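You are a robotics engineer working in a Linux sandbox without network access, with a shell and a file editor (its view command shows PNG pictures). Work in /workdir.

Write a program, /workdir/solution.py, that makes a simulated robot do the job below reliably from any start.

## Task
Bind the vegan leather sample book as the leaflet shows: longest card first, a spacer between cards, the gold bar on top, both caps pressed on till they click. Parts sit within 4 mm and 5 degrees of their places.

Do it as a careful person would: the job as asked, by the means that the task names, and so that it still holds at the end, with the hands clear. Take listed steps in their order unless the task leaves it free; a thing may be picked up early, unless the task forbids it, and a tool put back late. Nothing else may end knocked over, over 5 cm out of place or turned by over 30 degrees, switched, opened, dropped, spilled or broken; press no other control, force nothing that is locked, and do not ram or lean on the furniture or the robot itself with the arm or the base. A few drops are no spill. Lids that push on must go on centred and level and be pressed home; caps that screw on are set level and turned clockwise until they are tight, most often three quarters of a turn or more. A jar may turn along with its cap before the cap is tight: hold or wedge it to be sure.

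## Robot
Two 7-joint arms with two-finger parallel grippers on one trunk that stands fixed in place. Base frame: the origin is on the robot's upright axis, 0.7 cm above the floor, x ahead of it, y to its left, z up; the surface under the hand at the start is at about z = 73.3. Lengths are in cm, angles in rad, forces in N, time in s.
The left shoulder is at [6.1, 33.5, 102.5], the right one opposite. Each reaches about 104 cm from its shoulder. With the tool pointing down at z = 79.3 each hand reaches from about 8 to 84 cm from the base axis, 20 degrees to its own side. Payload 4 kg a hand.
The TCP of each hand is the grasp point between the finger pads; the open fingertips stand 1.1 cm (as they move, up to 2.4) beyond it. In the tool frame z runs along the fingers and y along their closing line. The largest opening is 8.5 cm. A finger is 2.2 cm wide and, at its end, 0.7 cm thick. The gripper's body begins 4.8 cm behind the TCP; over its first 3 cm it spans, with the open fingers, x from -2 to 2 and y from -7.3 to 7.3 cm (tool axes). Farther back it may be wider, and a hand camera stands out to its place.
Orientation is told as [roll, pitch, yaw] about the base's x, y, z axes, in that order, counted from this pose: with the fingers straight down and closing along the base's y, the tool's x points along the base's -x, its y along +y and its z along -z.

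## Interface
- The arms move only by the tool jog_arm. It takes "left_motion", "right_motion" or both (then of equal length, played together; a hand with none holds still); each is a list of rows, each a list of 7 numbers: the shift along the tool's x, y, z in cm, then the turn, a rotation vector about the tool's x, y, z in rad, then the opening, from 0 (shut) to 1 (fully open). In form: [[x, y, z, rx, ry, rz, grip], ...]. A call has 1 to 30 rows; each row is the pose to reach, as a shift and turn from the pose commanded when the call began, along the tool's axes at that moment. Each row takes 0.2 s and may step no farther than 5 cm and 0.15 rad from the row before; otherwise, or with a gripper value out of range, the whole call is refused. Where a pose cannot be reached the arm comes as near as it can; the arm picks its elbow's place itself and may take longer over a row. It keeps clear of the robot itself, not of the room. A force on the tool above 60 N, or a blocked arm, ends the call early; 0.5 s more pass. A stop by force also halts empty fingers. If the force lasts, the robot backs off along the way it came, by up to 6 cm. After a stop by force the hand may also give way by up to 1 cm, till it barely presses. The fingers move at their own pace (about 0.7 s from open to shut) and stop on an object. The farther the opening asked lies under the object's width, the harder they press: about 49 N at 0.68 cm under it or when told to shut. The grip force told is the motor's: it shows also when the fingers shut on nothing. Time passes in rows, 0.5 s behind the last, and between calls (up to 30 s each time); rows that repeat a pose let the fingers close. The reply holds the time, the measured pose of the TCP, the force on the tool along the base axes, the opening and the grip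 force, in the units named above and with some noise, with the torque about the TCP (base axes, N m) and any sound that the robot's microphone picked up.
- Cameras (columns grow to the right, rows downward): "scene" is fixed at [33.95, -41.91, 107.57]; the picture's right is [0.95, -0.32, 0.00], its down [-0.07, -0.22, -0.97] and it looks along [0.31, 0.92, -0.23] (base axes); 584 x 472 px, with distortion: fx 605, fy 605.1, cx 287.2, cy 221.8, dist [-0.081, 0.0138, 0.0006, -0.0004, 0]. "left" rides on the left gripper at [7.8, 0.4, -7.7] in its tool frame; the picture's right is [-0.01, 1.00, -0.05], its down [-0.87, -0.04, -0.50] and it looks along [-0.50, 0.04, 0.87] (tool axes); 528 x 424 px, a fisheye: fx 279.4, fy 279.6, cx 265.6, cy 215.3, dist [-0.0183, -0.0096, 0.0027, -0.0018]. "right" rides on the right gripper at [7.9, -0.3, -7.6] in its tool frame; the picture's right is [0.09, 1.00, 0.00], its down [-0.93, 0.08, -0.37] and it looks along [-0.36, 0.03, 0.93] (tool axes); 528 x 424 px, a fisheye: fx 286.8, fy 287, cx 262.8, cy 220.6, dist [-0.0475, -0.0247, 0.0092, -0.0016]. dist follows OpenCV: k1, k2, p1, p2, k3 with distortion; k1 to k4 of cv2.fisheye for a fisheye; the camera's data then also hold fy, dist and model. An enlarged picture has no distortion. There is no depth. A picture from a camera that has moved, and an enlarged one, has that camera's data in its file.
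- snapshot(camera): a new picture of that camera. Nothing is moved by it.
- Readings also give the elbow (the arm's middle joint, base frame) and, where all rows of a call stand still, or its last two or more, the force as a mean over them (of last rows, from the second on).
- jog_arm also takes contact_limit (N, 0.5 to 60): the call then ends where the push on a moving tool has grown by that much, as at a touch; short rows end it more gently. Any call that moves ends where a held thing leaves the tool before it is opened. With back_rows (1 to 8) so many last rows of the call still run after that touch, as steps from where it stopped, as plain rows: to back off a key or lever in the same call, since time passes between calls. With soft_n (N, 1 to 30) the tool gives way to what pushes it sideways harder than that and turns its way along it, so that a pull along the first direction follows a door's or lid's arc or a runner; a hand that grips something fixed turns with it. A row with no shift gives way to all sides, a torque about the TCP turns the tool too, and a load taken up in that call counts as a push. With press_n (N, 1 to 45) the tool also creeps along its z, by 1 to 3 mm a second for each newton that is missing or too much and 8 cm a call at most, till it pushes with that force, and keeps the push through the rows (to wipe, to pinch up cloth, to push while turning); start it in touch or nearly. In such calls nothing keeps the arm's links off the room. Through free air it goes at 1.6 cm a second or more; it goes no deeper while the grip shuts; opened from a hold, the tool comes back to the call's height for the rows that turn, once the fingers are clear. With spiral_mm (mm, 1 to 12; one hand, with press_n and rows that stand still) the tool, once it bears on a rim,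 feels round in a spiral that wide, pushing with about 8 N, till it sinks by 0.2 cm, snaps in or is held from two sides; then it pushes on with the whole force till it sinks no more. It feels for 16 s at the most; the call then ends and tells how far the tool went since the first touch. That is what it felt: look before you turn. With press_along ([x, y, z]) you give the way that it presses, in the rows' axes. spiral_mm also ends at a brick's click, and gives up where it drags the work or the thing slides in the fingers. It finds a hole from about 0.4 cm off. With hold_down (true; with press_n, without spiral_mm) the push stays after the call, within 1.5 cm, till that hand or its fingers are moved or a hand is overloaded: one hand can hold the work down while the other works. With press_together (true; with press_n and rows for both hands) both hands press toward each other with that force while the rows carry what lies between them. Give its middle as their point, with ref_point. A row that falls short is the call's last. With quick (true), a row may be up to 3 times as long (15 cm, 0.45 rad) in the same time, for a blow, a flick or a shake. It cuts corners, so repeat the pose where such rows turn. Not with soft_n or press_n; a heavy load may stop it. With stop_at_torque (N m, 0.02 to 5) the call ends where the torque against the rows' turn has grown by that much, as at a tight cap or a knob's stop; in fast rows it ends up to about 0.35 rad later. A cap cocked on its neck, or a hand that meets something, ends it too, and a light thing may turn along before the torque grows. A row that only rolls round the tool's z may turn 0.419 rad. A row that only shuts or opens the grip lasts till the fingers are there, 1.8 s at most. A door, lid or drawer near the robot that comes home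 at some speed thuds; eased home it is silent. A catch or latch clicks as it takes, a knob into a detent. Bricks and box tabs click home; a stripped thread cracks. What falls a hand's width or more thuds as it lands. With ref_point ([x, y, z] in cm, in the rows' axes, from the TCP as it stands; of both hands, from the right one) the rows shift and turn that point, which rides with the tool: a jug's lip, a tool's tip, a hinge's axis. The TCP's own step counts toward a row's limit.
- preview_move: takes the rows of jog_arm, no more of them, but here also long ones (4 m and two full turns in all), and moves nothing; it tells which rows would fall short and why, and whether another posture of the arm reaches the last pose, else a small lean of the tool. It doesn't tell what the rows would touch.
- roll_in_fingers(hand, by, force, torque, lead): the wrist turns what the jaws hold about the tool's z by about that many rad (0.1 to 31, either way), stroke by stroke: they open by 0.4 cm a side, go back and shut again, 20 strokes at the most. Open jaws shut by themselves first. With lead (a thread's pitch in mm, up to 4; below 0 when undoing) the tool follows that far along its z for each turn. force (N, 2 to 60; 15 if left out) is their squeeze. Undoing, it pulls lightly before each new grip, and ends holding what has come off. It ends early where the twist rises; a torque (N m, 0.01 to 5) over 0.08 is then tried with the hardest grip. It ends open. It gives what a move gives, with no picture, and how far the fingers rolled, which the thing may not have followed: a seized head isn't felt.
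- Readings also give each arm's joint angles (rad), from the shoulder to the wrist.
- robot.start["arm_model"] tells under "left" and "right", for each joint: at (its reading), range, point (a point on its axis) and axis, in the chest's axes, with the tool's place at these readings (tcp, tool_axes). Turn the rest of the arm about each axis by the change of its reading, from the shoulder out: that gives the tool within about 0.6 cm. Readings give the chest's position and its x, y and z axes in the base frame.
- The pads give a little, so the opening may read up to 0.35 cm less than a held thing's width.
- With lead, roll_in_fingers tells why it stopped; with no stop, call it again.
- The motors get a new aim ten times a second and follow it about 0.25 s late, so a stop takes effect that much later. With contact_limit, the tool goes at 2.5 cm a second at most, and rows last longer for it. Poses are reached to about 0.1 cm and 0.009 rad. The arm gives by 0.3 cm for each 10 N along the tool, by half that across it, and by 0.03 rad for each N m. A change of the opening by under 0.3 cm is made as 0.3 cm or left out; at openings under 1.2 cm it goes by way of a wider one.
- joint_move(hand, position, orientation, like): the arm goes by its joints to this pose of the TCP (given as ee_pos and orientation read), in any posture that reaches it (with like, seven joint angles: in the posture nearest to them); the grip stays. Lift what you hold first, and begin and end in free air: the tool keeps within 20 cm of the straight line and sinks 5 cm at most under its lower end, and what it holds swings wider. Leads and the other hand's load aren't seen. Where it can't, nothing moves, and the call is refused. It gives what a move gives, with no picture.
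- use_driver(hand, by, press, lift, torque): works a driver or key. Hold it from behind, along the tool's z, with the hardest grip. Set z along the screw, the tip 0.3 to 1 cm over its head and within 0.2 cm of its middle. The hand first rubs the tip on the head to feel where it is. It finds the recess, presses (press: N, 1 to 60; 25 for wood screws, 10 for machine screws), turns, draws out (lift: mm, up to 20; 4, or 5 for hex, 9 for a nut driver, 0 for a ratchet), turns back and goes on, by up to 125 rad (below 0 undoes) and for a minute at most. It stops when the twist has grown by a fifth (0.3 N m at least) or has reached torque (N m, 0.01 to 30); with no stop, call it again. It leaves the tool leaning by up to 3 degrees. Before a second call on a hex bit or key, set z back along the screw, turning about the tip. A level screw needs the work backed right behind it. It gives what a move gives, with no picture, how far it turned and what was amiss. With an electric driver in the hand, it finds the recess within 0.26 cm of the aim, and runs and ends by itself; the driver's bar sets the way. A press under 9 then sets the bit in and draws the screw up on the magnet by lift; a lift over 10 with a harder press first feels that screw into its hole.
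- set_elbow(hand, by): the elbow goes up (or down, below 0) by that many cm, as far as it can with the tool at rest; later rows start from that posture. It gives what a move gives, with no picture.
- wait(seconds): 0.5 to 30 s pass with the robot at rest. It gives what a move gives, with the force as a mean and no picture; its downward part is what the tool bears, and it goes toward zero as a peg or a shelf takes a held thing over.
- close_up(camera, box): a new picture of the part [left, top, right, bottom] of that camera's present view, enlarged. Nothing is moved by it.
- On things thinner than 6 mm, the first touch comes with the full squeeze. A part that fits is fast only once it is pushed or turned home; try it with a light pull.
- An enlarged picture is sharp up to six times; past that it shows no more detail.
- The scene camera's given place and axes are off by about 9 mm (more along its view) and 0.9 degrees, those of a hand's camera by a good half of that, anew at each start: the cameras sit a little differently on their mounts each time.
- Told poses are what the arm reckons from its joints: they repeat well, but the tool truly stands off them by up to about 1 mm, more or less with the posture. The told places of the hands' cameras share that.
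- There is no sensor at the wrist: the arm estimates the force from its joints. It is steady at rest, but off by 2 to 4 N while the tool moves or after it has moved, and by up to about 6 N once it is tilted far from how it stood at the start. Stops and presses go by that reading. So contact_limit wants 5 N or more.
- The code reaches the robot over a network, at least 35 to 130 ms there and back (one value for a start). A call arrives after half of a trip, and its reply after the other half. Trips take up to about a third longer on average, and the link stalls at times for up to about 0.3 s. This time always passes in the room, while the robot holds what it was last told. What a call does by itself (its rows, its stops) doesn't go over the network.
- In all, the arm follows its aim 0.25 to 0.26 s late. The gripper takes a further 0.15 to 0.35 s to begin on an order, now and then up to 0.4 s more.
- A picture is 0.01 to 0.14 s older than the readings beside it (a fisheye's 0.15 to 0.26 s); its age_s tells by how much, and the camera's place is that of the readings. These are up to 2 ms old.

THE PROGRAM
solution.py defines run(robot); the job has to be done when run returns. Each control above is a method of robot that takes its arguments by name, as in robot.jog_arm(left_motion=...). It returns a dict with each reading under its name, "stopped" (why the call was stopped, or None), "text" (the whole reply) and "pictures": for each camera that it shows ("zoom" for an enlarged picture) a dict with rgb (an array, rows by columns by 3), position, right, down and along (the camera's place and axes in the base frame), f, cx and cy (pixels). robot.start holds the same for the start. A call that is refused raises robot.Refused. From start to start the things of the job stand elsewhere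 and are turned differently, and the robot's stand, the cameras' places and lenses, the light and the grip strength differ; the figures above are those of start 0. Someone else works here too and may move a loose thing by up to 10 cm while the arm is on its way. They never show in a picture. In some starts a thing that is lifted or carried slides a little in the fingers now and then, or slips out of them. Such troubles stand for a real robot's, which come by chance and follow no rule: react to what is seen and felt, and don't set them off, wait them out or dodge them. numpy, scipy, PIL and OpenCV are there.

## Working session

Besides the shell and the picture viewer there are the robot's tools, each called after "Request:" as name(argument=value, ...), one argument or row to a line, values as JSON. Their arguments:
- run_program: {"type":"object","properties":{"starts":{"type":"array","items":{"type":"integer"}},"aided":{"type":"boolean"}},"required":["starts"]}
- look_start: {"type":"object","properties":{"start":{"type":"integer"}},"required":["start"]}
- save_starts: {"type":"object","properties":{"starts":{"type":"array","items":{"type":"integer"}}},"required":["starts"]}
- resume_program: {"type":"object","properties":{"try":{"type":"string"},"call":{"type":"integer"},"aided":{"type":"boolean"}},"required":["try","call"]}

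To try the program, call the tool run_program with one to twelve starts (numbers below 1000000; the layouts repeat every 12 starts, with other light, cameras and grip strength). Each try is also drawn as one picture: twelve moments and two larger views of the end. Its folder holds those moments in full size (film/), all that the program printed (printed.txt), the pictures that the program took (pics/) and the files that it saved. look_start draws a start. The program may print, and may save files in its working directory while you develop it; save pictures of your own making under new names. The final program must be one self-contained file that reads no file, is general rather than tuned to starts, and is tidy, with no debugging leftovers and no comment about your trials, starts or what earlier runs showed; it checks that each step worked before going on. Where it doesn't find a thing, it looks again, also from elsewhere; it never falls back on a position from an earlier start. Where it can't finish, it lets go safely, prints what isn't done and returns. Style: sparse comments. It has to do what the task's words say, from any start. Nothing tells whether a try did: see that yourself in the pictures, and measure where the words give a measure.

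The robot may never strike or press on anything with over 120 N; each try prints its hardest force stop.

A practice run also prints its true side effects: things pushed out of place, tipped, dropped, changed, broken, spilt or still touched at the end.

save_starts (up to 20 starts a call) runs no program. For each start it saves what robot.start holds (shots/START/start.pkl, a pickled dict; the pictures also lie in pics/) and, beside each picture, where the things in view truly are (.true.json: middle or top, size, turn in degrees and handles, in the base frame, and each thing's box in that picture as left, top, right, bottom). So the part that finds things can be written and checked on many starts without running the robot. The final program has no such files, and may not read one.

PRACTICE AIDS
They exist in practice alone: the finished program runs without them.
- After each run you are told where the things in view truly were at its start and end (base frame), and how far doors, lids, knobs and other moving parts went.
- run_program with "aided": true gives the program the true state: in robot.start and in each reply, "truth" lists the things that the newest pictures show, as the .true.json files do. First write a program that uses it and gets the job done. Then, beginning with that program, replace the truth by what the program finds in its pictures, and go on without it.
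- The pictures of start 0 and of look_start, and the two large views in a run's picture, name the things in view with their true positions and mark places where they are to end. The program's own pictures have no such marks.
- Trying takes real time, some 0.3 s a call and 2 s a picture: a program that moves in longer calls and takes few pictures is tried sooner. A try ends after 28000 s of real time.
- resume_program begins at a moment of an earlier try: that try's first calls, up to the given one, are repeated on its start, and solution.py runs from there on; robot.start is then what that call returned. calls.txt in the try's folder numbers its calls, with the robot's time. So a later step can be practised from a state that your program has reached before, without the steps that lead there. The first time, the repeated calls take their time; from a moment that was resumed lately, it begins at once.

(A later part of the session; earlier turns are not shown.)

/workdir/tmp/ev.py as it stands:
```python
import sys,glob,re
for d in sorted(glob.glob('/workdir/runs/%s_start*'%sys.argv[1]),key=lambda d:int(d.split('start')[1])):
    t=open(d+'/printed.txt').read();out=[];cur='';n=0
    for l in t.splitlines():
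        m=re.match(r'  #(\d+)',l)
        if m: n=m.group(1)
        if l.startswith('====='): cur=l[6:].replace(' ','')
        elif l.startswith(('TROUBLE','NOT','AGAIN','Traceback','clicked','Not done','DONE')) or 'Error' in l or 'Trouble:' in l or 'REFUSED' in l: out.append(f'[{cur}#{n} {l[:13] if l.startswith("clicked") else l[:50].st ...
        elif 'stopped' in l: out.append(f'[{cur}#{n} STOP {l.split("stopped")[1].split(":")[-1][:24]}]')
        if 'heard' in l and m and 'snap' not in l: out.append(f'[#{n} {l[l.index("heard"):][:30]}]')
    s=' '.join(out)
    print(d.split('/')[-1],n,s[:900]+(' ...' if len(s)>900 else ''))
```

```bash
cd /workdir; python3 tmp/ev.py 014; grep -h "^cpu" runs/014*/printed.txt
```

```text
014_start36 561 [spacer6#456 NOT ON TOP] [bar7#509 STOP  the force on the tool c] [bar7#509 AGAIN lower] [cap#533 STOP  the arm was blocked; th] [cap#534 STOP  the arm was blocked; th] [cap#534 clicked True ] [cap#555 STOP  the arm was blocked; th] [cap#556 STOP  the arm was blocked (ha] [cap#556 clicked False]
014_start38 577 [spacer5#380 AGAIN over] [spacer5#387 AGAIN over] [bar7#503 AGAIN over] [bar7#514 AGAIN lower] [cap#523 NOT THERE <cap [86.64 66.11 74.81] yaw 7.0 tilt 0.] [cap#526 NOT THERE <cap [87.64 67.91 74.81] yaw 22.8 tilt 0] [cap#530 NOT THERE <cap [88.15 31.55 74.81] yaw -1.4 tilt 0] [cap#539 NOT THERE <cap [91.38 31.05 74.81] yaw -1.7 tilt 0] [cap#542 NOT THERE <cap [91.37 34.67 74.81] yaw 0.8 tilt 0.] [cap#559 NOT THERE <cap [93.28 34.12 74.81] yaw 0.4 tilt 0.] [cap#562 NOT THERE <cap [93.3  30.87 74.81] yaw -1.7 tilt 0] [cap#565 NOT THERE <cap [89.76 31.77 74.81] yaw -1.2 tilt 0] [cap#565 TROUBLE it is out of reach] [cap#567 TROUBLE it is out of reach] [cap#569 TROUBLE it is out of reach] [cap#571 TROUBLE it is out of reach] [cap#573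 TROUBLE it is out of reach] [cap#575 TROUBLE it is out of reach] [cap#577 Traceback (most recent call last):] [cap#577 <run_path>.Trouble: it is out of reach]
014_start39 628 [spacer1#189 AGAIN over] [spacer1#196 AGAIN over] [spacer3#311 AGAIN over] [spacer3#318 AGAIN over] [spacer4#380 AGAIN over] [spacer5#444 AGAIN over] [spacer5#451 AGAIN over] [spacer6#522 NOT ON TOP] [bar7#572 AGAIN over] [bar7#579 AGAIN over] [cap#597 NOT THERE <cap [86.43 46.09 75.29] yaw 8.9 tilt 0.] [cap#600 NOT THERE <cap [83.67 45.75 75.29] yaw 8.9 tilt 0.] [cap#604 NOT THERE <cap [83.24 75.13 75.29] yaw 28.3 tilt 0] [cap#607 NOT THERE <cap [79.53 76.54 75.29] yaw 0.3 tilt 0.] [cap#610 NOT THERE <cap [80.11 78.38 75.29] yaw 31.1 tilt 0] [cap#616 TROUBLE it is out of reach] [cap#618 TROUBLE it is out of reach] [cap#620 TROUBLE it is out of reach] [cap#622 TROUBLE it is out of reach] [cap#624 TROUBLE it is out of reach] [cap#626 TROUBLE it is out of reach] [cap#628 Traceback (most recent call last):] [cap#628 <run_path>.Trouble: it is out of reach]
014_start43 521 [spacer5#391 NOT ON TOP] [bar7#501 AGAIN over] [bar7#508 AGAIN over] [bar7#509 TROUBLE a pose is out of reach] [bar7#511 TROUBLE it is out of reach] [bar7#513 TROUBLE it is out of reach] [bar7#515 TROUBLE it is out of reach] [bar7#517 TROUBLE it is out of reach] [bar7#519 TROUBLE it is out of reach] [bar7#521 Traceback (most recent call last):] [bar7#521 <run_path>.Trouble: it is out of reach]
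014_start44 183 [card0#66 TROUBLE a pose is out of reach] [card0#89 TROUBLE a pose is out of reach] [card0#112 TROUBLE a pose is out of reach] [card0#135 TROUBLE a pose is out of reach] [card0#158 TROUBLE a pose is out of reach] [card0#181 TROUBLE a pose is out of reach] [card0#183 Traceback (most recent call last):] [card0#183 <run_path>.Trouble: a pose is out of reach]
014_start46 557 [bar7#487 AGAIN over] [bar7#494 AGAIN over] [bar7#509 NOT ON TOP] [cap#526 clicked True ] [cap#551 clicked True ]
cpu 23.006742866
cpu 37.675356431
cpu 34.503897047
cpu 24.388498517
cpu 18.484428908
cpu 25.194543775
```

```bash
cd /workdir; wc -l src/*.py; cat src/a_head.py src/d_hand.py
```

```text
   55 src/a_head.py
  219 src/b_vision.py
  187 src/c_find.py
  153 src/d_hand.py
  193 src/e_bench.py
   81 src/f_grasp.py
  255 src/g_job.py
   51 src/z_debug.py
 1194 total
"""Binds the vegan leather sample book with the left hand and its camera.

The hand leans forward, so that it reaches the posts and its camera looks down on the work.
A part's frame has x toward the bound end of the book, y along the pair of holes and z up.
"""
from dataclasses import dataclass, replace
from itertools import chain

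import cv2
import numpy as np
from scipy import fft
from scipy.optimize import least_squares
from scipy.spatial.transform import Rotation

# Proportions of the kit in cm; their common scale is measured.
WIDTH, STRIP, PITCH, HOLE = 5.6, 2.0, 3.4, 0.32
THICK = {"card": 0.25, "spacer": 0.3, "bar": 0.7, "cap": 1.2}
LEATHER, LEATHER_START, LABEL = 0.25, -1.2, (0.2, 1.08, 2.03)
LENGTHS = 15.2 - 1.3 * np.arange(8)
BASE_LENGTH, BASE_WIDTH, BASE_HEIGHT, POST_INSET = 16.6, 7.2, 1.6, 1.8
POST_HEIGHT, POST_TIP = 5.8, 0.15
CAP_RADIUS, CAP_DOME = 0.75, 0.3

TABLE_ABOUT, TRAY_HEIGHT = 73.8, 2.0
FULL_OPENING, FINGER, LEAN = 8.5, 0.75, np.radians(30)
ALOFT = 3.6  # the TCP's height over the posts when the hand travels
UP = np.array([0.0, 0.0, 1.0])
FINGERS_DOWN = np.diag([-1.0, 1.0, -1.0])


class Trouble(Exception):
    """A step did not work."""


def turn(vector):
    return Rotation.from_rotvec(vector).as_matrix()


def yawed(angle):
    return turn(UP * angle)


def wrap(angle):
    return (angle + np.pi) % (2 * np.pi) - np.pi


def norm(v):
    return float(np.linalg.norm(v))


def finger_reach(opening):
    """How far the fingertips stand beyond the TCP at this opening."""
    return np.sqrt(5.75 ** 2 - (opening / 2 - 0.56) ** 2) - 3.3




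# ---------------------------------------------------------------- the hand

def leaning(heading, lean):
    """The tool's axes with the fingers and the camera pointing toward this heading."""
    return yawed(heading) @ turn([0, -lean, 0]) @ yawed(np.pi) @ FINGERS_DOWN


def twist(R):
    return Rotation.from_matrix(R).as_rotvec()


def pose_in(reply, side):
    R = Rotation.from_euler("xyz", reply[side + "_orientation"]).as_matrix() @ FINGERS_DOWN
    return np.array(reply[side + "_ee_pos"], float), R


class Arm:
    """The left arm's chain of joints."""

    def __init__(self, start):
        self.model = {k: np.array(v, float) for k, v in start["arm_model"]["left"].items()}
        self.chest_p, self.chest_R = np.array(start["chest position"]), np.array(start["chest axes"]).T

    def pose(self, angles):
        m = self.model
        turns = Rotation.from_rotvec(m["axis"] * (angles - m["at"])[:, None]).as_matrix()
        p, R = m["tcp"], m["tool_axes"].T
        for point, T in zip(m["point"][::-1], turns[::-1]):
            p, R = point + T @ (p - point), T @ R
        return self.chest_p + self.chest_R @ p, self.chest_R @ R

    def bearing(self, p):
        out = p - self.chest_p - self.model["point"][1]
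        return float(np.arctan2(out[1], out[0]))

    def solve(self, p, R):
        """Joint angles with the elbow up and the wrist unwound, or None if out of reach."""
        bearing, heading = self.bearing(p), np.arctan2(R[0, 1], -R[1, 1])
        low, high = self.model["range"].T + [[0.08], [-0.08]]
        seed = np.clip([-bearing, 0.7, 0, 1.5, 0, 0.5, wrap(bearing - heading)], low + 0.01, high - 0.01)

        def misses(angles):
            q, S = self.pose(angles)
            return np.concatenate([q - p, 30 * twist(S @ R.T), [0.1 * angles[2], 0.07 * angles[4]]])

        result = least_squares(misses, seed, bounds=(low, high), max_nfev=60)
        return result.x if norm(result.fun[:6]) < 0.1 else None


class Hand:
    def __init__(self, robot):
        self.robot, self.arm = robot, Arm(robot.start)
        self.mount = np.zeros(6)
        self.asked = FULL_OPENING
        self.read(robot.start)
        self.aim_p, self.aim_R = self.p, self.R
        self.settled = True
        self.lens = robot.start["pictures"]["left"]
        self.lens_p = self.R.T @ (self.lens["position"] - self.p)
        self.lens_R = self.R.T @ np.column_stack([self.lens[k] for k in ("right", "down", "along")])

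    def read(self, reply):
        self.p, self.R = pose_in(reply, "left")
        self.opening, self.squeeze = reply["left_grip_width"], reply["left_gripper_force"]
        self.force = np.array(reply["left_wrist_force"])
        self.angles = np.array(reply["left_joint angles"])
        self.stopped, self.text = reply.get("stopped"), reply.get("text", "")

    def arrived(self, reply, p, R):
        """Rows count from the commanded pose, which after a stop is the measured one."""
        self.read(reply)
        self.settled = False
        self.aim_p, self.aim_R = (self.p, self.R) if self.stopped else (p, R)

    def jog(self, p, R=None, step=2.0, rest=0, **options):
        """A straight move; tells whether it ran to its end."""
        R = self.aim_R if R is None else R
        way = np.concatenate([self.aim_R.T @ (p - self.aim_p), twist(self.aim_R.T @ R)])
        count = int(np.clip(np.ceil(max(norm(way[:3]) / step, norm(way[3:]) / 0.1)), 1, 30 - rest))
        rows = [[*map(float, way * min(k / count, 1)), self.asked / FULL_OPENING]
                for k in range(1, count + rest + 1)]
        self.arrived(self.robot.jog_arm(left_motion=rows, **options), p, R)
        return not self.stopped

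    def lower(self, p, step):
        """Goes down gently; tells how far short of p the hand was held up."""
        self.jog(p, step=step, contact_limit=7)
        return self.p[2] - p[2]

    def rise(self, z):
        for _ in range(3):
            if self.p[2] > z - 0.4:
                return
            self.jog(np.append(self.p[:2], z), step=1.2)
            if self.p[2] < z - 0.4:
                self.aim_p = self.p

    def press_down(self, force):
        """Tells whether something clicked."""
        rows = [[0, 0, 0, 0, 0, 0, self.asked / FULL_OPENING]] * 10
        self.read(self.robot.jog_arm(left_motion=rows, press_n=force, press_along=(-UP @ self.aim_R).tolist()))
        self.aim_p = self.p
        return "snap" in self.text or "click" in self.text

    def set_opening(self, opening):
        self.asked = float(np.clip(opening, 0, FULL_OPENING))
        self.jog(self.aim_p, rest=2)

    def travel(self, p, R, splits=3):
        """A move by the joints, in hops short enough to stay near the straight line."""
        goal = self.arm.solve(p, R)
        if goal is None:
            raise Trouble("a pose is out of reach")
        shares = np.linspace(0, 1, 7)[:, None]
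        path = np.array([self.arm.pose(self.angles + t * (goal - self.angles))[0] for t in shares])
        stray = path - (path[0] + shares * (path[-1] - path[0]))
        halfway = (self.p + p) / 2, turn(twist(R @ self.R.T) / 2) @ self.R
        if splits and (stray[:, 2].min() < -0.6 or abs(stray).max() > 2) and self.reaches(*halfway):
            return self.travel(*halfway, splits - 1) and self.travel(p, R, splits - 1)
        orientation = Rotation.from_matrix(R @ FINGERS_DOWN).as_euler("xyz")
        try:
            reply = self.robot.joint_move(hand="left", position=p.tolist(),
                                          orientation=orientation.tolist(), like=goal.tolist())
        except self.robot.Refused:
            return self.jog(p, R)
        self.arrived(reply, p, R)
        return not self.stopped

    def holds(self):
        return self.squeeze > 1 and self.opening > 0.8

    def reaches(self, p, R):
        return self.arm.solve(p, R) is not None

    def settle(self):
        if not self.settled:
            self.read(self.robot.wait(seconds=0.5))
            self.settled = True

    def look(self, middle, half):
        """An enlarged picture of a level disc."""
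        self.settle()
        ring = middle + circle(0, half)[:, :3]
        q = (((ring - self.p) @ self.R - self.lens_p) @ self.lens_R - self.mount[3:]) @ turn(self.mount[:3])
        off = np.hypot(q[:, :1], q[:, 1:2]) + 1e-9
        uv = [self.lens["cx"], self.lens["cy"]] + self.lens["f"] * np.arctan2(off, q[:, 2:]) * q[:, :2] / off
        size = np.array(self.lens["rgb"].shape[1::-1])
        low = np.clip(uv.min(0), 0, size - 40)
        high = np.clip(uv.max(0), low + 40, size)
        reply = self.robot.close_up(camera="left", box=[int(v) for v in (*low, *high)])
        return View(reply["pictures"]["zoom"], self.p, self.R, self.opening, self.mount)
```

```bash
cd /workdir; cat src/g_job.py src/z_debug.py
```

```text
# ---------------------------------------------------------------- the job

class Binder:
    def __init__(self, robot):
        self.robot = robot
        self.hand = Hand(robot)
        self.bench = Bench(self.hand)
        self.held = None  # in the tool's frame
        self.card_opening = None

    def get_ready(self):
        p, R = pose_in(self.robot.start, "right")
        way = R.T @ ([33, -20, max(p[2], 106)] - p)
        shares = np.linspace(0, 1, int(norm(way) / 4) + 2)[1:]
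        self.robot.jog_arm(right_motion=[[*map(float, way * share), 0, 0, 0, 1] for share in shares])
        self.hand.travel(np.array([55.0, 45, 110]), leaning(0, 0.26), splits=0)
        self.bench.get_acquainted()
        self.card_opening = WIDTH * self.bench.scale - 0.06

    def go_up(self):
        self.hand.rise(self.bench.posts.p[2] + ALOFT)

    # Taking a part

    def hover(self, kind, rank):
        """Goes above a loose part of this kind; gives the part as seen from there, and the view."""
        hand, bench = self.hand, self.bench
        searches = None
        for _ in range(12):
            wanted = [part for part in bench.parts if (part.kind, part.rank) == (kind, rank)]
            if not wanted:
                searches = searches or bench.searches(hand.p)
                views = next(searches, None)
                if views is None:
                    break
                bench.take_stock(views)
                continue
            surest = max(part.quality for part in wanted)
            grasp = best_grasp(bench, [part for part in wanted if part.quality > surest - 0.12])
            hand.travel(bench.aloft(grasp.p), grasp.R)
            view = hand.look(footprint(grasp.part).mean(0), 10)
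            seen = bench.parts_in(view, grasp.part.p, 14)
            log("seen", *seen)
            bench.forget(grasp.part.p)
            bench.remember(seen)
            for part in seen:
                if (part.kind, part.rank) == (kind, rank) and norm((part.p - grasp.part.p)[:2]) < 1.4:
                    return part, view
            log("NOT THERE", grasp.part)
        raise Trouble("it was not found")

    def pinch(self):
        """Shuts just till the pads bear, so that a card stays flat."""
        hand, opening, too_loose = self.hand, self.card_opening, False
        for _ in range(7):
            hand.set_opening(opening)
            hand.settle()
            if hand.squeeze > 2.2 and (hand.squeeze < 3.8 or too_loose):
                self.card_opening = opening
                return
            too_loose = hand.squeeze <= 2.2
            opening += -0.03 if too_loose else 0.03
            hand.set_opening(opening + 0.45)

    def pick(self, kind, rank):
        hand, bench = self.hand, self.bench
        part, view = self.hover(kind, rank)
        grasp = best_grasp(bench, [replace(part, R=yawed(part.yaw))])
        if norm(twist(grasp.R @ hand.R.T)) > 0.2:
            hand.travel(bench.aloft(grasp.p), grasp.R)
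        hand.asked = grasp.opening
        hand.jog(grasp.p + 2.2 * UP, grasp.R, rest=2, contact_limit=10)
        close = hand.look(grasp.part.at([-1, 0, 0]), 4.5)
        if kind == "cap":
            part = fit([close], grasp.part, RIM, grow=0.05)
        else:
            part = fit([view, close], grasp.part, outline_of(part), rise=0.5, tilt=0.02)
        log("close", part)
        if part.quality < 0.65:
            raise Trouble("it did not stay where it was seen")
        shift = yawed(0 if kind == "cap" else part.yaw - grasp.part.yaw)
        p = part.p + shift @ (grasp.p - grasp.part.p)
        log("grasp", grasp.merit, grasp.opening)
        hand.jog(p + 1.8 * UP, shift @ grasp.R)
        short = hand.lower(p, 0.3)
        if short > 0.45:
            raise Trouble("the fingers met something")
        if kind == "card":
            self.pinch()
        else:
            hand.set_opening(0 if kind == "cap" else width_of(part) - 0.3)
        if not hand.holds() or abs(hand.opening - width_of(part)) > 0.3:
            raise Trouble("the fingers missed it")
        bench.forget(part.p)
        self.take_as_held(replace(part, scale=bench.scale))
        self.held.p[1] = 0
        self.go_up()
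        self.check_grip()

    # The part in the hand

    def take_as_held(self, part):
        self.held = replace(part, p=self.hand.R.T @ (part.p - self.hand.p), R=self.hand.R.T @ part.R)

    def held_now(self):
        return replace(self.held, p=self.hand.p + self.hand.R @ self.held.p, R=self.hand.R @ self.held.R)

    def check_grip(self):
        if not self.hand.holds():
            raise Trouble("it slipped out of the fingers")

    def see_held(self, view):
        due = self.held_now()
        outline, is_cap = outline_of(due), due.kind == "cap"
        leeway = dict(grow=0.05) if is_cap else dict(rise=0.4, tilt=0.05)
        part = fit([view], due, outline, **leeway)
        if part.quality < 0.85:
            scales, yaws = due.scale * np.array([0.96, 1, 1.04]), due.yaw + np.radians([-5, 0, 5])
            roughs = Plan(view, due.p, width_of(due) / 2 + 1.5, 14).find(
                due.kind, RIM if is_cap else strip_outline(0), scales, yaws, 0.3, 0.4, 3)
            others = [fit([view], replace(due, p=rough.p), outline, **leeway) for rough in roughs]
            part = max([part, *others], key=lambda p: p.quality)
        log("held", due, part)
        return replace(part, R=due.R, scale=due.scale) if is_cap else part

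    def tool_for(self, p):
        """The tool's pose that has the held part at p, square to the posts."""
        R = self.bench.posts.R @ self.held.R.T
        return p - R @ self.held.p, R

    def line_up(self, spot):
        """Sees the held part and the posts in one picture, then holds it just over this spot."""
        hand, bench = self.hand, self.bench
        back = max(((hand.lens_p - self.held.p) @ self.held.R)[0] + 3.5, 3.0)
        over = spot + (THICK[self.held.kind] + 0.3) * UP
        for attempt in range(4):
            if attempt == 2:
                bench.find_base(bench.searches(bench.posts.at([-6, 0, 0])))
            gap = back + 2.5 * (attempt % 2)
            p, R = self.tool_for(bench.posts.at(over - [gap, 0, 0]))
            hand.travel(bench.aloft(p), R)
            self.check_grip()
            view = hand.look(bench.posts.at([-gap / 2 - 0.5, 0, 0]), gap / 2 + 2.8)
            tips = find_tips(view, bench.posts, 0.8)
            if tips:
                break
        else:
            raise Trouble("the posts were not seen")
        log("posts now", tips)
        bench.posts = tips
        part = self.see_held(view)
        if part.quality > 0.45:
            self.take_as_held(part)
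        hand.jog(*self.tool_for(tips.at(over)))
        self.check_grip()

    def has_slid(self, view, by):
        part = self.see_held(view)
        moves = part.at(HOLES) - self.held_now().at(HOLES)
        return part.quality < 0.45 or abs(moves[:, :2]).max() > by or abs(moves[:, 2]).max() > 0.4

    # Binding

    def thread(self):
        hand, bench = self.hand, self.bench
        for attempt in range(5):
            self.go_up()
            self.line_up(np.zeros(3))
            view = hand.look(bench.posts.p, 3.5)
            if attempt < 2 and (self.has_slid(view, 0.12) or not find_tips(view, bench.posts, 0.2)):
                log("AGAIN over")
                continue
            short = hand.lower(hand.aim_p - 1.1 * UP, 0.2)
            self.check_grip()
            if short < 0.3 and not self.has_slid(hand.look(bench.posts.p, 3.5), 0.25):
                break
            log("AGAIN entry", short)
        else:
            raise Trouble("it would not go onto the posts")
        seat = bench.on_posts(self.held, bench.bound)
        floor = seat.p[2] - THICK[seat.kind] * bench.scale
        way = min(self.held_now().p[2] - seat.p[2], (hand.p + hand.R @ heel(hand.opening))[2] - floor) - 0.05
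        p = hand.aim_p - way * UP
        for _ in range(2):
            if hand.lower(p, 0.4) < 0.3 or not hand.holds():
                break
            log("AGAIN lower")
            hand.jog(np.append(p[:2], hand.p[2] + 0.4), step=0.2)
        self.let_go()

    def let_go(self):
        self.hand.set_opening(self.hand.opening + (0.9 if self.hand.opening > 3 else 0.6))
        self.held = None
        self.go_up()

    def lies_on_top(self, part):
        bench = self.bench
        due = bench.on_posts(part, bench.bound)
        view = self.hand.look(due.p, 5)
        seen = fit([view], due, outline_of(due), rise=0.5, tilt=0.02)
        colour = view.colour(due, [-0.3, 0, 0.3], [-0.4, 0, 0.4])
        kind = "bar" if bench.is_gold(colour) else "spacer" if bench.is_dark(colour) else "card"
        log("placed", due, seen, kind)
        return kind == part.kind and seen.quality > 0.5 and norm(seen.p - due.p) < 0.4

    def add(self, kind, rank):
        self.pick(kind, rank)
        part = self.held
        self.thread()
        if not self.lies_on_top(part):
            log("NOT ON TOP"); side(self, self.bench.posts.p, 8)
        self.bench.bound.append(part)

    def add_cap(self, hole):
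        hand, bench = self.hand, self.bench
        self.pick("cap", -1)
        for _ in range(4):
            self.line_up(hole)
            if hand.lower(hand.aim_p - 0.8 * UP, 0.1) < 0.2:
                break
            log("AGAIN cap")
            self.go_up()
        else:
            raise Trouble("it would not go onto its post")
        clicked = any(hand.press_down(force) for force in (12, 22, 32, 42))
        log("clicked", clicked, hand.text[:200].replace("\n", "|"))
        self.let_go()
        side(self, bench.posts.p, 4)

    def keep_trying(self, step, *arguments):
        for left in range(5, -1, -1):
            try:
                return step(*arguments)
            except Trouble as trouble:
                log("TROUBLE", trouble); side(self, None, 14)
                self.let_go()
                if not left:
                    raise

    def bind(self):
        self.get_ready()
        for rank in range(8):
            for kind, which in (("card", rank), ("spacer" if rank < 7 else "bar", -1)):
                log("=====", kind, rank)
                self.keep_trying(self.add, kind, which)
        for hole in HOLES:
            log("===== cap")
            self.keep_trying(self.add_cap, hole)
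        self.hand.look(self.bench.posts.at([-3, 0, 0]), 8)


def run(robot):
    Binder(robot).bind()


# ---- DEV ONLY
import pickle, traceback
np.set_printoptions(suppress=True, precision=3, linewidth=200)
LAST = 1
SHOTS = []
def _s(a):
    if isinstance(a, Part):
        t = np.degrees(twist(yawed(-a.yaw) @ a.R))
        return "<%s%s %s yaw %.1f tilt %.1f %.1f s%.3f q%.2f>" % (a.kind, a.rank if a.rank >= 0 else "", a.p.round(2), np.degrees(a.yaw), t[0], t[1], a.scale, a.quality)
    return "%.3f" % a if isinstance(a, float) else str(a)
def log(*a): print(*map(_s, a))
def side(b, at=None, half=5):
    c = b.robot.start["pictures"]["scene"]
    q = ((b.hand.p if at is None else at) - c["position"]) @ np.column_stack([c[k] for k in ("right", "down", "along")])
    u = np.array([c["cx"], c["cy"]]) + c["f"] * q[:2] / q[2]; h = c["f"] * half / q[2]
    H, W = c["rgb"].shape[:2]
    box = np.clip([*(u - h), *(u + h)], 0, [W, H, W, H]).astype(int)
    if min(box[2:] - box[:2]) > 12: b.robot.close_up(camera="scene", box=box.tolist())
class Spy:
    def __init__(s, r): s.r, s.n, s.start, s.Refused = r, 0, r.start, r.Refused
    def __getattr__(s, name):
        def call(**k):
            s.n += 1
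            try: r = getattr(s.r, name)(**k)
            except s.Refused as e:
                print("  #%d %s REFUSED %s" % (s.n, name, e)); raise
            if name != "close_up":
                odd = [l for l in r["text"].splitlines() if not l.startswith(("left_", "right_", "chest", "clock", "left joints", "right joints"))]
                print("  #%d %s" % (s.n, name), r["left_ee_pos"], "F", r["left_wrist_force"], "w", r["left_grip_width"], r["left_gripper_force"], "q", np.round(r["left_joint angles"], 1).tolist(), *odd)
            else: print("  #%d pic %s %d" % (s.n, k["camera"], len(SHOTS)), *__import__("re").findall(r"\d+_zoom", r["text"])[:1])
            return r
        return call
_View = View.__init__
def _init(self, picture, p, R, w, mount):
    _View(self, picture, p, R, w, mount)
    SHOTS.append(dict(picture, tp=p, tR=R, w=w, mount=mount))
View.__init__ = _init
STATES = {}
_keep = Binder.keep_trying
def _keep2(b, step, *a):
    STATES[b.robot.n] = pickle.dumps(dict(step=(step.__name__, a), mount=b.hand.mount, asked=b.hand.asked, aim=(b.hand.aim_p, b.hand.aim_R), card=b.card_opening,
        bench={k: ([vars(p) for p in v] if isinstance(v, list) else vars(v) if isinstance(v, Part) else v) for k, v in vars(b.bench).items() if k != "hand"}))
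    return _keep(b, step, *a)
Binder.keep_trying = _keep2
_run = run
def run(robot):
    try: _run(Spy(robot))
    except Exception: print(traceback.format_exc())
    pickle.dump(SHOTS, open("ex.pkl", "wb")); pickle.dump(STATES, open("states.pkl", "wb")); print("cpu", __import__("time").process_time()); print(" " * 3000)
```

```bash
cd /workdir; cat src/b_vision.py src/c_find.py
```

```text
# ---------------------------------------------------------------- pictures

class View:
    """An enlarged picture of the hand camera. mount is the camera's error: turn, then shift."""

    def __init__(self, picture, tool_p, tool_R, opening, mount):
        self.image = cv2.GaussianBlur(picture["rgb"].astype(np.float32), (0, 0), 0.7)
        self.told_p = np.array(picture["position"], float)
        self.told_R = np.column_stack([picture[k] for k in ("right", "down", "along")])
        self.f = picture["f"]
        self.c = np.array([picture["cx"], picture["cy"]])
        self.tool_p, self.tool_R, self.opening = tool_p, tool_R, opening
        self.set_mount(mount)

    def set_mount(self, mount):
        self.R = self.told_R @ turn(mount[:3])
        self.p = self.told_p + self.told_R @ mount[3:]
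        self.clear = np.zeros(self.image.shape[:2], np.uint8)
        self.clear[2:-2, 2:-2] = 1
        w, z = self.opening / 2, finger_reach(self.opening)
        pad = [(0.95, w, z), (0.95, w + 0.7, z), (1.1, w, z - 0.4), (1.1, w + 0.7, z - 0.4),
               (0.8, w + 1.3, z - 1.0), (1.1, w, z - 4.0), (1.1, w + 1.5, z - 4.0)]
        links = [(2, w + 0.1, z - 3.9), (2, w + 3.2, z - 4.5), (2, 0.5, -7.5), (2, 7, -7.5)]
        body = [(1.6, 0, -7.0), (1.6, 3.5, -7.0), (3.8, 0, -8.5), (3.8, 3.5, -8.5)]
        for solid in (pad, links, body):
            for side in (-1, 1):
                corners = np.array([(sx * x, side * y, z) for x, y, z in solid for sx in (-1, 1)])
                uv = np.clip(self.project(self.tool_p + corners @ self.tool_R.T), -2e4, 2e4)
                cv2.fillConvexPoly(self.clear, cv2.convexHull(uv.astype(np.int32)), 0)

    def project(self, points):
        q = (points - self.p) @ self.R
        return self.c + self.f * q[..., :2] / np.maximum(q[..., 2:], 0.3)

    def rays(self, uv):
        return np.append((uv - self.c) / self.f, np.ones_like(uv[..., :1]), axis=-1) @ self.R.T

    def slid_to(self, point, z):
        """The point at height z that is seen in the same place."""
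        return self.p + (point - self.p) * (z - self.p[2]) / (point[2] - self.p[2])

    def middle(self, z):
        return self.slid_to(self.p + self.rays(np.array(self.image.shape[1::-1]) / 2), z)

    def pixels(self, uv):
        """Colours on a 2-D array of picture points, and which of them are in clear view."""
        uv = uv.astype(np.float32)
        return (cv2.remap(self.image, uv, None, cv2.INTER_LINEAR, borderMode=cv2.BORDER_REPLICATE),
                cv2.remap(self.clear, uv, None, cv2.INTER_NEAREST) > 0)

    def patch(self, part, xs, ys, z=0.0):
        grid = np.stack(np.meshgrid(xs, ys, [z], indexing="ij"), -1)[:, :, 0]
        return self.pixels(self.project(part.at(grid)))

    def colour(self, part, xs, ys, z=0.0):
        colours, clear = self.patch(part, xs, ys, z)
        return np.median(colours[clear] if clear.any() else colours.reshape(-1, 3), axis=0)


class Plan:
    """A view redrawn from above on a level square, with the directions of its edges."""

    def __init__(self, view, middle, half, res):
        self.res, self.size = res, int(2 * half * res) + 1
        self.corner = np.array(middle, float) - [half, half, 0]
        steps = np.arange(self.size) / res
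        grid = self.corner + np.stack(np.meshgrid(steps, steps, [0.0], indexing="ij"), -1)[:, :, 0]
        shrink = view.f / norm(view.p - middle) / res
        image = cv2.GaussianBlur(view.image, (0, 0), 0.45 * shrink) if shrink > 1.2 else view.image
        uv = view.project(grid).astype(np.float32)
        self.image = cv2.remap(image, uv, None, cv2.INTER_LINEAR, borderMode=cv2.BORDER_REPLICATE)
        self.clear = cv2.remap(view.clear, uv, None, cv2.INTER_NEAREST) > 0
        soft = np.log(cv2.GaussianBlur(self.image, (0, 0), 0.6) + 40)
        slope = (cv2.Scharr(soft, -1, 0, 1) + 1j * cv2.Scharr(soft, -1, 1, 0)) / 32
        edges = (slope ** 2).sum(2) / ((abs(slope) ** 2).sum(2) + 0.03 ** 2) * self.clear
        self.edges = edges.astype(np.complex64)

    def match(self, outline, scales, yaws):
        """For each place: the best agreement with the outline, and its scale and yaw."""
        margin = int(np.hypot(*outline[:, :2].T).max() * max(scales) * self.res) + 2
        n = fft.next_fast_len(self.size + margin)
        spectrum = fft.fft2(self.edges, (n, n))
        best = np.full((3, self.size, self.size), -1.0, np.float32)
        for scale in scales:
            for yaw in yaws:
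                spots = (outline[:, 0] + 1j * outline[:, 1]) * np.exp(1j * yaw) * scale * self.res
                normals = (outline[:, 3] + 1j * outline[:, 4]) * np.exp(1j * yaw)
                kernel = np.zeros((n, n), np.complex64)
                cells = np.rint(spots.real).astype(int) % n, np.rint(spots.imag).astype(int) % n
                np.add.at(kernel, cells, normals ** 2 / len(outline))
                score = fft.ifft2(spectrum * fft.fft2(kernel).conj()).real[:self.size, :self.size]
                better = score > best[0]
                best[0][better], best[1][better], best[2][better] = score[better], scale, yaw
        return best

    def find(self, kind, outline, scales, yaws, least, apart=1.0, most=30):
        score, scale, yaw = self.match(outline, scales, yaws)
        found = []
        while len(found) < most and score.max() > least:
            i, j = np.unravel_index(score.argmax(), score.shape)
            p = self.corner + np.array([i, j, 0]) / self.res
            found.append(Part(kind, p, yawed(yaw[i, j]), float(scale[i, j]), float(score[i, j])))
            cv2.circle(score, (int(j), int(i)), int(apart * self.res), -1, -1)
        return found


# ---------------------------------------------------------------- shapes

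@dataclass(eq=False)
class Part:
    kind: str
    p: np.ndarray
    R: np.ndarray
    scale: float
    quality: float = 0.0
    rank: int = -1

    def at(self, local):
        return self.p + self.scale * np.asarray(local, float) @ self.R.T

    @property
    def yaw(self):
        return float(np.arctan2(-self.R[0, 1], self.R[1, 1]))

    def reversed(self):
        return replace(self, R=self.R @ yawed(np.pi))


# An outline has one row for each edge point: x, y, z, its normal's x and y, and the wall's height.
def line(a, b, normal, z=0.0, wall=0.0, step=0.2):
    count = max(2, int(norm(np.subtract(b, a)) / step))
    points = np.linspace(a, b, count + 2)[1:-1]
    return np.hstack([points, np.tile([z, *normal, wall], (count, 1))])


def rectangle(x0, x1, half, **style):
    return np.vstack([line((x0, -half), (x0, half), (-1, 0), **style),
                      line((x1, -half), (x1, half), (1, 0), **style),
                      line((x0, -half), (x1, -half), (0, -1), **style),
                      line((x0, half), (x1, half), (0, 1), **style)])


def circle(y, radius, sign=1, wall=0.0, count=24):
    a = np.arange(count) * 2 * np.pi / count
    c, s = np.cos(a), np.sin(a)
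    return np.column_stack([radius * c, y + radius * s, 0 * a, sign * c, sign * s, 0 * a + wall])


def strip_outline(wall):
    holes = [circle(y, HOLE, -1, wall) for y in (-PITCH / 2, PITCH / 2)]
    return np.vstack([rectangle(-STRIP / 2, STRIP / 2, WIDTH / 2, wall=wall), *holes])


def edge_hits(view, part, outline, reach):
    """Seeks the edge across each outline point, up to reach cm away."""
    top = part.at(outline[:, :3])
    normal = outline[:, 3:5] @ part.R.T[:2]
    uv = view.project(top)
    along = view.project(top + 0.05 * np.cross(part.R[:, 2], normal)) - uv
    along /= np.linalg.norm(along, axis=1, keepdims=True) + 1e-9
    across = along[:, ::-1] * [1, -1]
    gain = ((view.project(top + 0.05 * normal) - uv) * across).sum(1) / 0.05
    across *= np.sign(gain)[:, None]

    # Where a wall shows, the edge found may be its top or its foot.
    local = outline[:, :3].copy()
    local[:, 2] -= outline[:, 5] / 2 * (((view.p - top) * normal).sum(1) > 0)
    middle = view.project(part.at(local))
    doubt = abs(((middle - uv) * across).sum(1))

    px = float(np.median(abs(gain)))
    width = max(reach * px, 1.5) + doubt
    span = min(np.ceil(width.max()) + 2, 60)
    t = np.arange(-span, span + 0.1, 0.5)
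    comb = middle[:, None] + t[None, :, None] * across[:, None]
    samples = [view.pixels(comb + k * along[:, None]) for k in (-1, 0, 1)]
    profile = sum(colours for colours, _ in samples) / 3
    slope = np.linalg.norm(profile[:, 2:] - profile[:, :-2], axis=2)
    t = t[1:-1]
    peak = np.zeros(slope.shape, bool)
    peak[:, 1:-1] = (slope[:, 1:-1] >= slope[:, 2:]) & (slope[:, 1:-1] > slope[:, :-2])
    near = abs(t) / width[:, None]
    merit = peak * (near <= 1) * np.sqrt(slope) * (1 - 0.5 * near ** 2)
    rows, k = np.arange(len(top)), np.clip(merit.argmax(1), 1, len(t) - 2)
    a, b, c = slope[rows, k - 1], slope[rows, k], slope[rows, k + 1]
    offset = t[k] + 0.25 * np.clip((c - a) / (2 * b - a - c + 1e-6), -1, 1)
    seen = (samples[1][1][:, 1:-1] | (abs(t) > 2)).all(1)
    strength = np.clip((b - 2.5) / 5, 0, 1) * (merit[rows, k] > 0) * seen
    return dict(local=local, across=across, hit=middle + offset[:, None] * across, seen=seen,
                strength=strength, sigma=np.hypot(0.35 + 0.004 * px, 0.7 * doubt))


def fit(views, part, outline, rise=0.0, tilt=0.0, grow=0.0, reaches=(0.3, 0.15, 0.08, 0.05)):
    """Moves the part till its outline lies on the edges; rise, tilt and grow are its leeway."""
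    leeway = np.array([5, 5, rise, tilt, tilt, 1, grow, 0.15]) + 1e-6
    x = np.zeros(8)

    def moved(x):
        return replace(part, p=part.p + x[:3], R=turn(x[3:6]) @ part.R, scale=part.scale + x[6])

    def misses(x):
        trial = moved(x)
        return np.concatenate([
            (((view.project(trial.at(h["local"])) - h["hit"]) * h["across"]).sum(1) + x[7])
            / h["sigma"] for view, h in zip(views, hits)])

    for reach in reaches:
        hits = [edge_hits(view, moved(x), outline, reach) for view in views]
        strength = np.concatenate([h["strength"] for h in hits])
        for slack in (1 + 20 * reach, 1 + 8 * reach, 1 + 3 * reach):
            r = misses(x)
            J = np.column_stack([(misses(x + 1e-4 * e) - r) / 1e-4 for e in np.eye(8)])
            w = 0.1 * strength / (1 + (r / slack) ** 2)
            x -= np.linalg.solve(J.T * w @ J + np.diag(leeway ** -2), J.T @ (w * r) + x / leeway ** 2)
    seen = sum(h["seen"].sum() for h in hits)
    agreed = ((abs(misses(x)) < 2.2) & (strength > 0.2)).sum()
    return replace(moved(x), quality=agreed / max(seen, 0.6 * len(outline)))


# ---------------------------------------------------------------- finding things

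HALF_TURN = np.radians(np.arange(0, 180, 5))
HOLES = np.array([[0, -PITCH / 2, 0], [0, PITCH / 2, 0]])
TIPS = np.vstack([circle(y, POST_TIP) for y in HOLES[:, 1]])
BOARD = rectangle(-BASE_LENGTH / 2, BASE_LENGTH / 2, BASE_WIDTH / 2, wall=BASE_HEIGHT, step=0.3)
RIM = circle(0, CAP_RADIUS, count=48)
FINE = (0.08, 0.05, 0.04, 0.03)


def outline_of(part):
    if part.kind == "cap":
        return RIM
    wall = THICK[part.kind]
    if part.kind != "card":
        return strip_outline(wall)
    half, end = WIDTH / 2, STRIP / 2 - LENGTHS[part.rank]
    rows = [circle(y, HOLE, -1, wall) for y in HOLES[:, 1]]
    rows += [line((STRIP / 2, -half), (STRIP / 2, half), (1, 0), wall=wall),
             line((LEATHER_START, -half), (LEATHER_START, half), (1, 0), LEATHER, LEATHER, 0.4),
             line((end + LABEL[1], -LABEL[2]), (end + LABEL[1], LABEL[2]), (1, 0), LEATHER)]
    for side in (-1, 1):
        y = side * half
        rows += [line((LEATHER_START, y), (STRIP / 2, y), (0, side), wall=wall),
                 line((end, y - side * 0.06), (LEATHER_START, y - side * 0.06), (0, side),
                      LEATHER, LEATHER, 0.8)]
    return np.vstack(rows)


def plain_colour(view, part, xs, ys, z=0.0):
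    """The colour of a patch of the part, or None if it is hidden or patterned."""
    colours, clear = view.patch(part, xs, ys, z)
    if clear.mean() < 0.5:
        return None
    colour = np.median(colours[clear], axis=0)
    spread = np.percentile(abs(colours[clear] - colour).max(1), 90)
    return colour if spread < 0.2 * (colour.max() + 40) else None


def face_colour(view, strip):
    return plain_colour(view, strip, np.linspace(-0.7, 0.7, 9), np.linspace(-1.1, 1.1, 12))


def as_card(view, strip):
    """The card whose tab this strip is: two straight sides run from it to a printed label."""
    xs = np.arange(LEATHER_START - 0.3, -LENGTHS[0] - 0.5, -0.05)
    ys = np.arange(-3.2, 3.21, 0.05)
    inner = abs(ys) < 1.75
    cards = []
    for card in (strip, strip.reversed()):
        colours, clear = view.patch(card, xs, ys, LEATHER)
        colours = np.log(cv2.GaussianBlur(colours, (0, 0), 0.8) + 20)
        columns = np.maximum(clear[:, inner].sum(1), 15)
        rise = (np.roll(colours, -2, 0) - np.roll(colours, 2, 0)).max(2)
        rise = (np.clip(rise, 0, 0.2) * clear)[:, inner].sum(1) / columns
        across = abs(np.roll(colours, -2, 1) - np.roll(colours, 2, 1)).max(2)
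        print_ = (np.clip(across, 0, 0.3) * clear)[:, inner].sum(1) / columns
        sides = np.mean([(across[:, band].max(1) > 0.08) | ~clear[:, band].all(1)
                         for band in (abs(ys - y) < 0.27 for y in (-WIDTH / 2, WIDTH / 2))], axis=0)
        for k in range(30, len(xs) - 18):
            grain = np.median(print_[:k])
            if rise[k] >= max(0.09, *rise[k - 5:k + 6]) and print_[k + 5:k + 14].mean() > 1.5 * grain + 0.02:
                misses = abs(LENGTHS - (STRIP / 2 + LABEL[1] - xs[k]))
                if misses.min() < 0.5 and sides[:k].mean() > 0.7 and clear[k - 5:k + 14, inner].mean() > 0.8:
                    card = replace(card, kind="card", rank=int(misses.argmin()))
                    cards.append(fit([view], card, outline_of(card), grow=0.1, tilt=0.02))
                break
    return max(cards, key=lambda c: c.quality, default=None)


def find_strips(view, middle, half, scales, least=0.6):
    outline = strip_outline(0.3)
    found = []
    for strip in Plan(view, middle, half, 8).find("strip", outline, scales, HALF_TURN, least):
        if face_colour(view, strip) is not None:
            found.append(fit([view], strip, outline, grow=0.1, tilt=0.02))
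    found.sort(key=lambda s: -s.quality)
    return [s for s in found if s.quality > 0.65 and face_colour(view, s) is not None]


def hue(colour):
    """Red and blue against green, in logarithms: a colour apart from its brightness."""
    c = np.log(np.asarray(colour, float) + 8)
    return c[..., [0, 2]] - c[..., [1]]


def commonest_hue(colours):
    hues = hue(colours)
    counts, us, vs = np.histogram2d(*hues.T, bins=np.arange(-1.2, 1.21, 0.04))
    i, j = np.unravel_index(cv2.GaussianBlur(counts, (0, 0), 1).argmax(), counts.shape)
    return np.array([us[i], vs[j]]) + 0.02


def colours_along(view, part, outline, outward):
    points = outline[:, :3] + outward * outline[:, [3, 4, 5]] * [1, 1, 0]
    colours, clear = view.pixels(view.project(part.at(points))[None])
    return colours[clear]


def share_of(colours, wanted_hue, within=0.2):
    return np.mean(np.linalg.norm(hue(colours) - wanted_hue, axis=1) < within) if len(colours) else 0.0


def find_boards(view, middle, half, scale, white, table_hue):
    """Dark wooden boards of the base's size that lie on the table."""
    boards = []
    yaws = np.radians(np.arange(0, 180, 2))
    for board in Plan(view, middle, half, 3).find("base", BOARD, [scale], yaws, 0.3, 3, 8):
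        board = fit([view], board, BOARD, reaches=(0.6, 0.4, 0.25, 0.2))
        inside = colours_along(view, board, BOARD, -0.4)
        if len(inside) < 0.6 * len(BOARD):
            continue
        red, blue = (hue(inside) - hue(white)).T
        wood = np.mean((red - blue > -0.08) & (red > 0) & (inside.mean(1) < 0.68 * white.mean()))
        table = share_of(colours_along(view, board, BOARD, 1.1), table_hue)
        if wood > 0.4 and table > 0.5 and board.quality > 0.4:
            boards.append(replace(board, quality=board.quality * wood * table * len(inside) / len(BOARD)))
    return boards


def find_caps(view, middle, half, scale, white, table_hue):
    """Upright caps: a round rim about a dome that shines without a colour of its own."""
    caps = []
    res = float(np.clip(0.6 * view.f / norm(view.p - middle), 8, 14))
    scales = scale * np.array([0.95, 1, 1.06])
    for rough in Plan(view, middle, half, res).find("cap", RIM, scales, [0], 0.7, 1.0, 20):
        cap = fit([view], rough, RIM, grow=0.05, reaches=(0.15, 0.08, 0.05))
        rings = [colours_along(view, cap, RIM, -d) for d in (0.15, 0.3, 0.45, 0.6, 0.7)]
        if len(rings[3]) < len(RIM) / 2:
            continue
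        dome = np.vstack(rings)
        grey = norm(np.median(hue(dome), axis=0) - hue(white)) < 0.25
        dim, bright = np.percentile(dome.mean(1), [5, 97])
        if grey and bright > 0.6 * white.mean() and dim > 0.33 * bright and rings[3].mean() > 0.58 * bright:
            table = share_of(colours_along(view, cap, RIM, 0.7), table_hue)
            caps.append(replace(cap, scale=scale, quality=rough.quality * (1 + table) / 2))
    return caps


def find_tips(view, about, within):
    yaws = about.yaw + np.radians(np.arange(-6, 6.1, 1))
    plan = Plan(view, about.p, PITCH / 2 + POST_TIP + within, 40)
    found = plan.find("posts", TIPS, [about.scale], yaws, 0.55, 0.2, 1)
    log("tips", *found)
    return fit([view], found[0], TIPS, reaches=FINE) if found else None


def calibrate(views, sightings, mount, scale):
    """The camera's error and the kit's scale, from strips seen in several views."""
    tracks = []
    for n, (view, strips) in enumerate(zip(views, sightings)):
        spots = [view.project(s.at(HOLES)) for s in strips]
        view.set_mount(mount)
        level = np.median([t["pose"][2] for t in tracks] or [s.p[2] for s in strips])
        holes = [np.array([view.slid_to(view.p + r, level) for r in view.rays(uv)]) for uv in spots]
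        poses = [np.append(h.mean(0), np.arctan2(*(h[0] - h[1])[:2] * [1, -1])) for h in holes]
        pairs = [(k, t, (t["pose"] - pose)[:2]) for k, pose in enumerate(poses) for t in tracks
                 if norm((t["pose"] - pose)[:2]) < 3 and abs(np.sin(t["pose"][3] - pose[3])) < 0.08]
        agreeing = max(([q for q in pairs if norm(q[2] - shift) < 1.2] for _, _, shift in pairs),
                       key=len, default=[])
        for k, track, _ in agreeing:
            same_way = np.cos(track["pose"][3] - poses[k][3]) > 0
            track["seen"].append((n, spots[k] if same_way else spots[k][::-1]))
        tracks += [dict(pose=pose, seen=[(n, spots[k])]) for k, pose in enumerate(poses)
                   if all(k != q[0] for q in agreeing)]
        shared = [t for t in tracks if len(t["seen"]) > 1]
        if not shared:
            continue
        owner, seen = zip(*[(k, s) for k, t in enumerate(shared) for s in t["seen"]])
        told_R = np.array([views[k].told_R for k, _ in seen])
        told_p = np.array([views[k].told_p for k, _ in seen])
        bearings = np.array([(uv - views[k].c) / views[k].f for k, uv in seen])

        def misses(x):
            pose = x[7:].reshape(-1, 4)[list(owner)]
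            arm = x[6] * PITCH / 2 * np.column_stack([-np.sin(pose[:, 3]), np.cos(pose[:, 3]), 0 * pose[:, 3]])
            points = np.stack([pose[:, :3] - arm, pose[:, :3] + arm], 1)
            q = (points - (told_p + told_R @ x[3:6])[:, None]) @ (told_R @ turn(x[:3]))
            miss = (q[..., :2] / q[..., 2:] - bearings).ravel() / 0.002
            return np.concatenate([miss, x[:3] / 0.015, x[3:6] / 0.8])

        start = np.concatenate([mount, [scale], *[t["pose"] for t in shared]])
        result = least_squares(misses, start, loss="soft_l1", x_scale="jac", max_nfev=60)
        mount, scale = result.x[:6], result.x[6]
        for track, pose in zip(shared, result.x[7:].reshape(-1, 4)):
            track["pose"] = pose
    return mount, scale, [t["pose"][:3] for t in tracks if len(t["seen"]) > 2]
```

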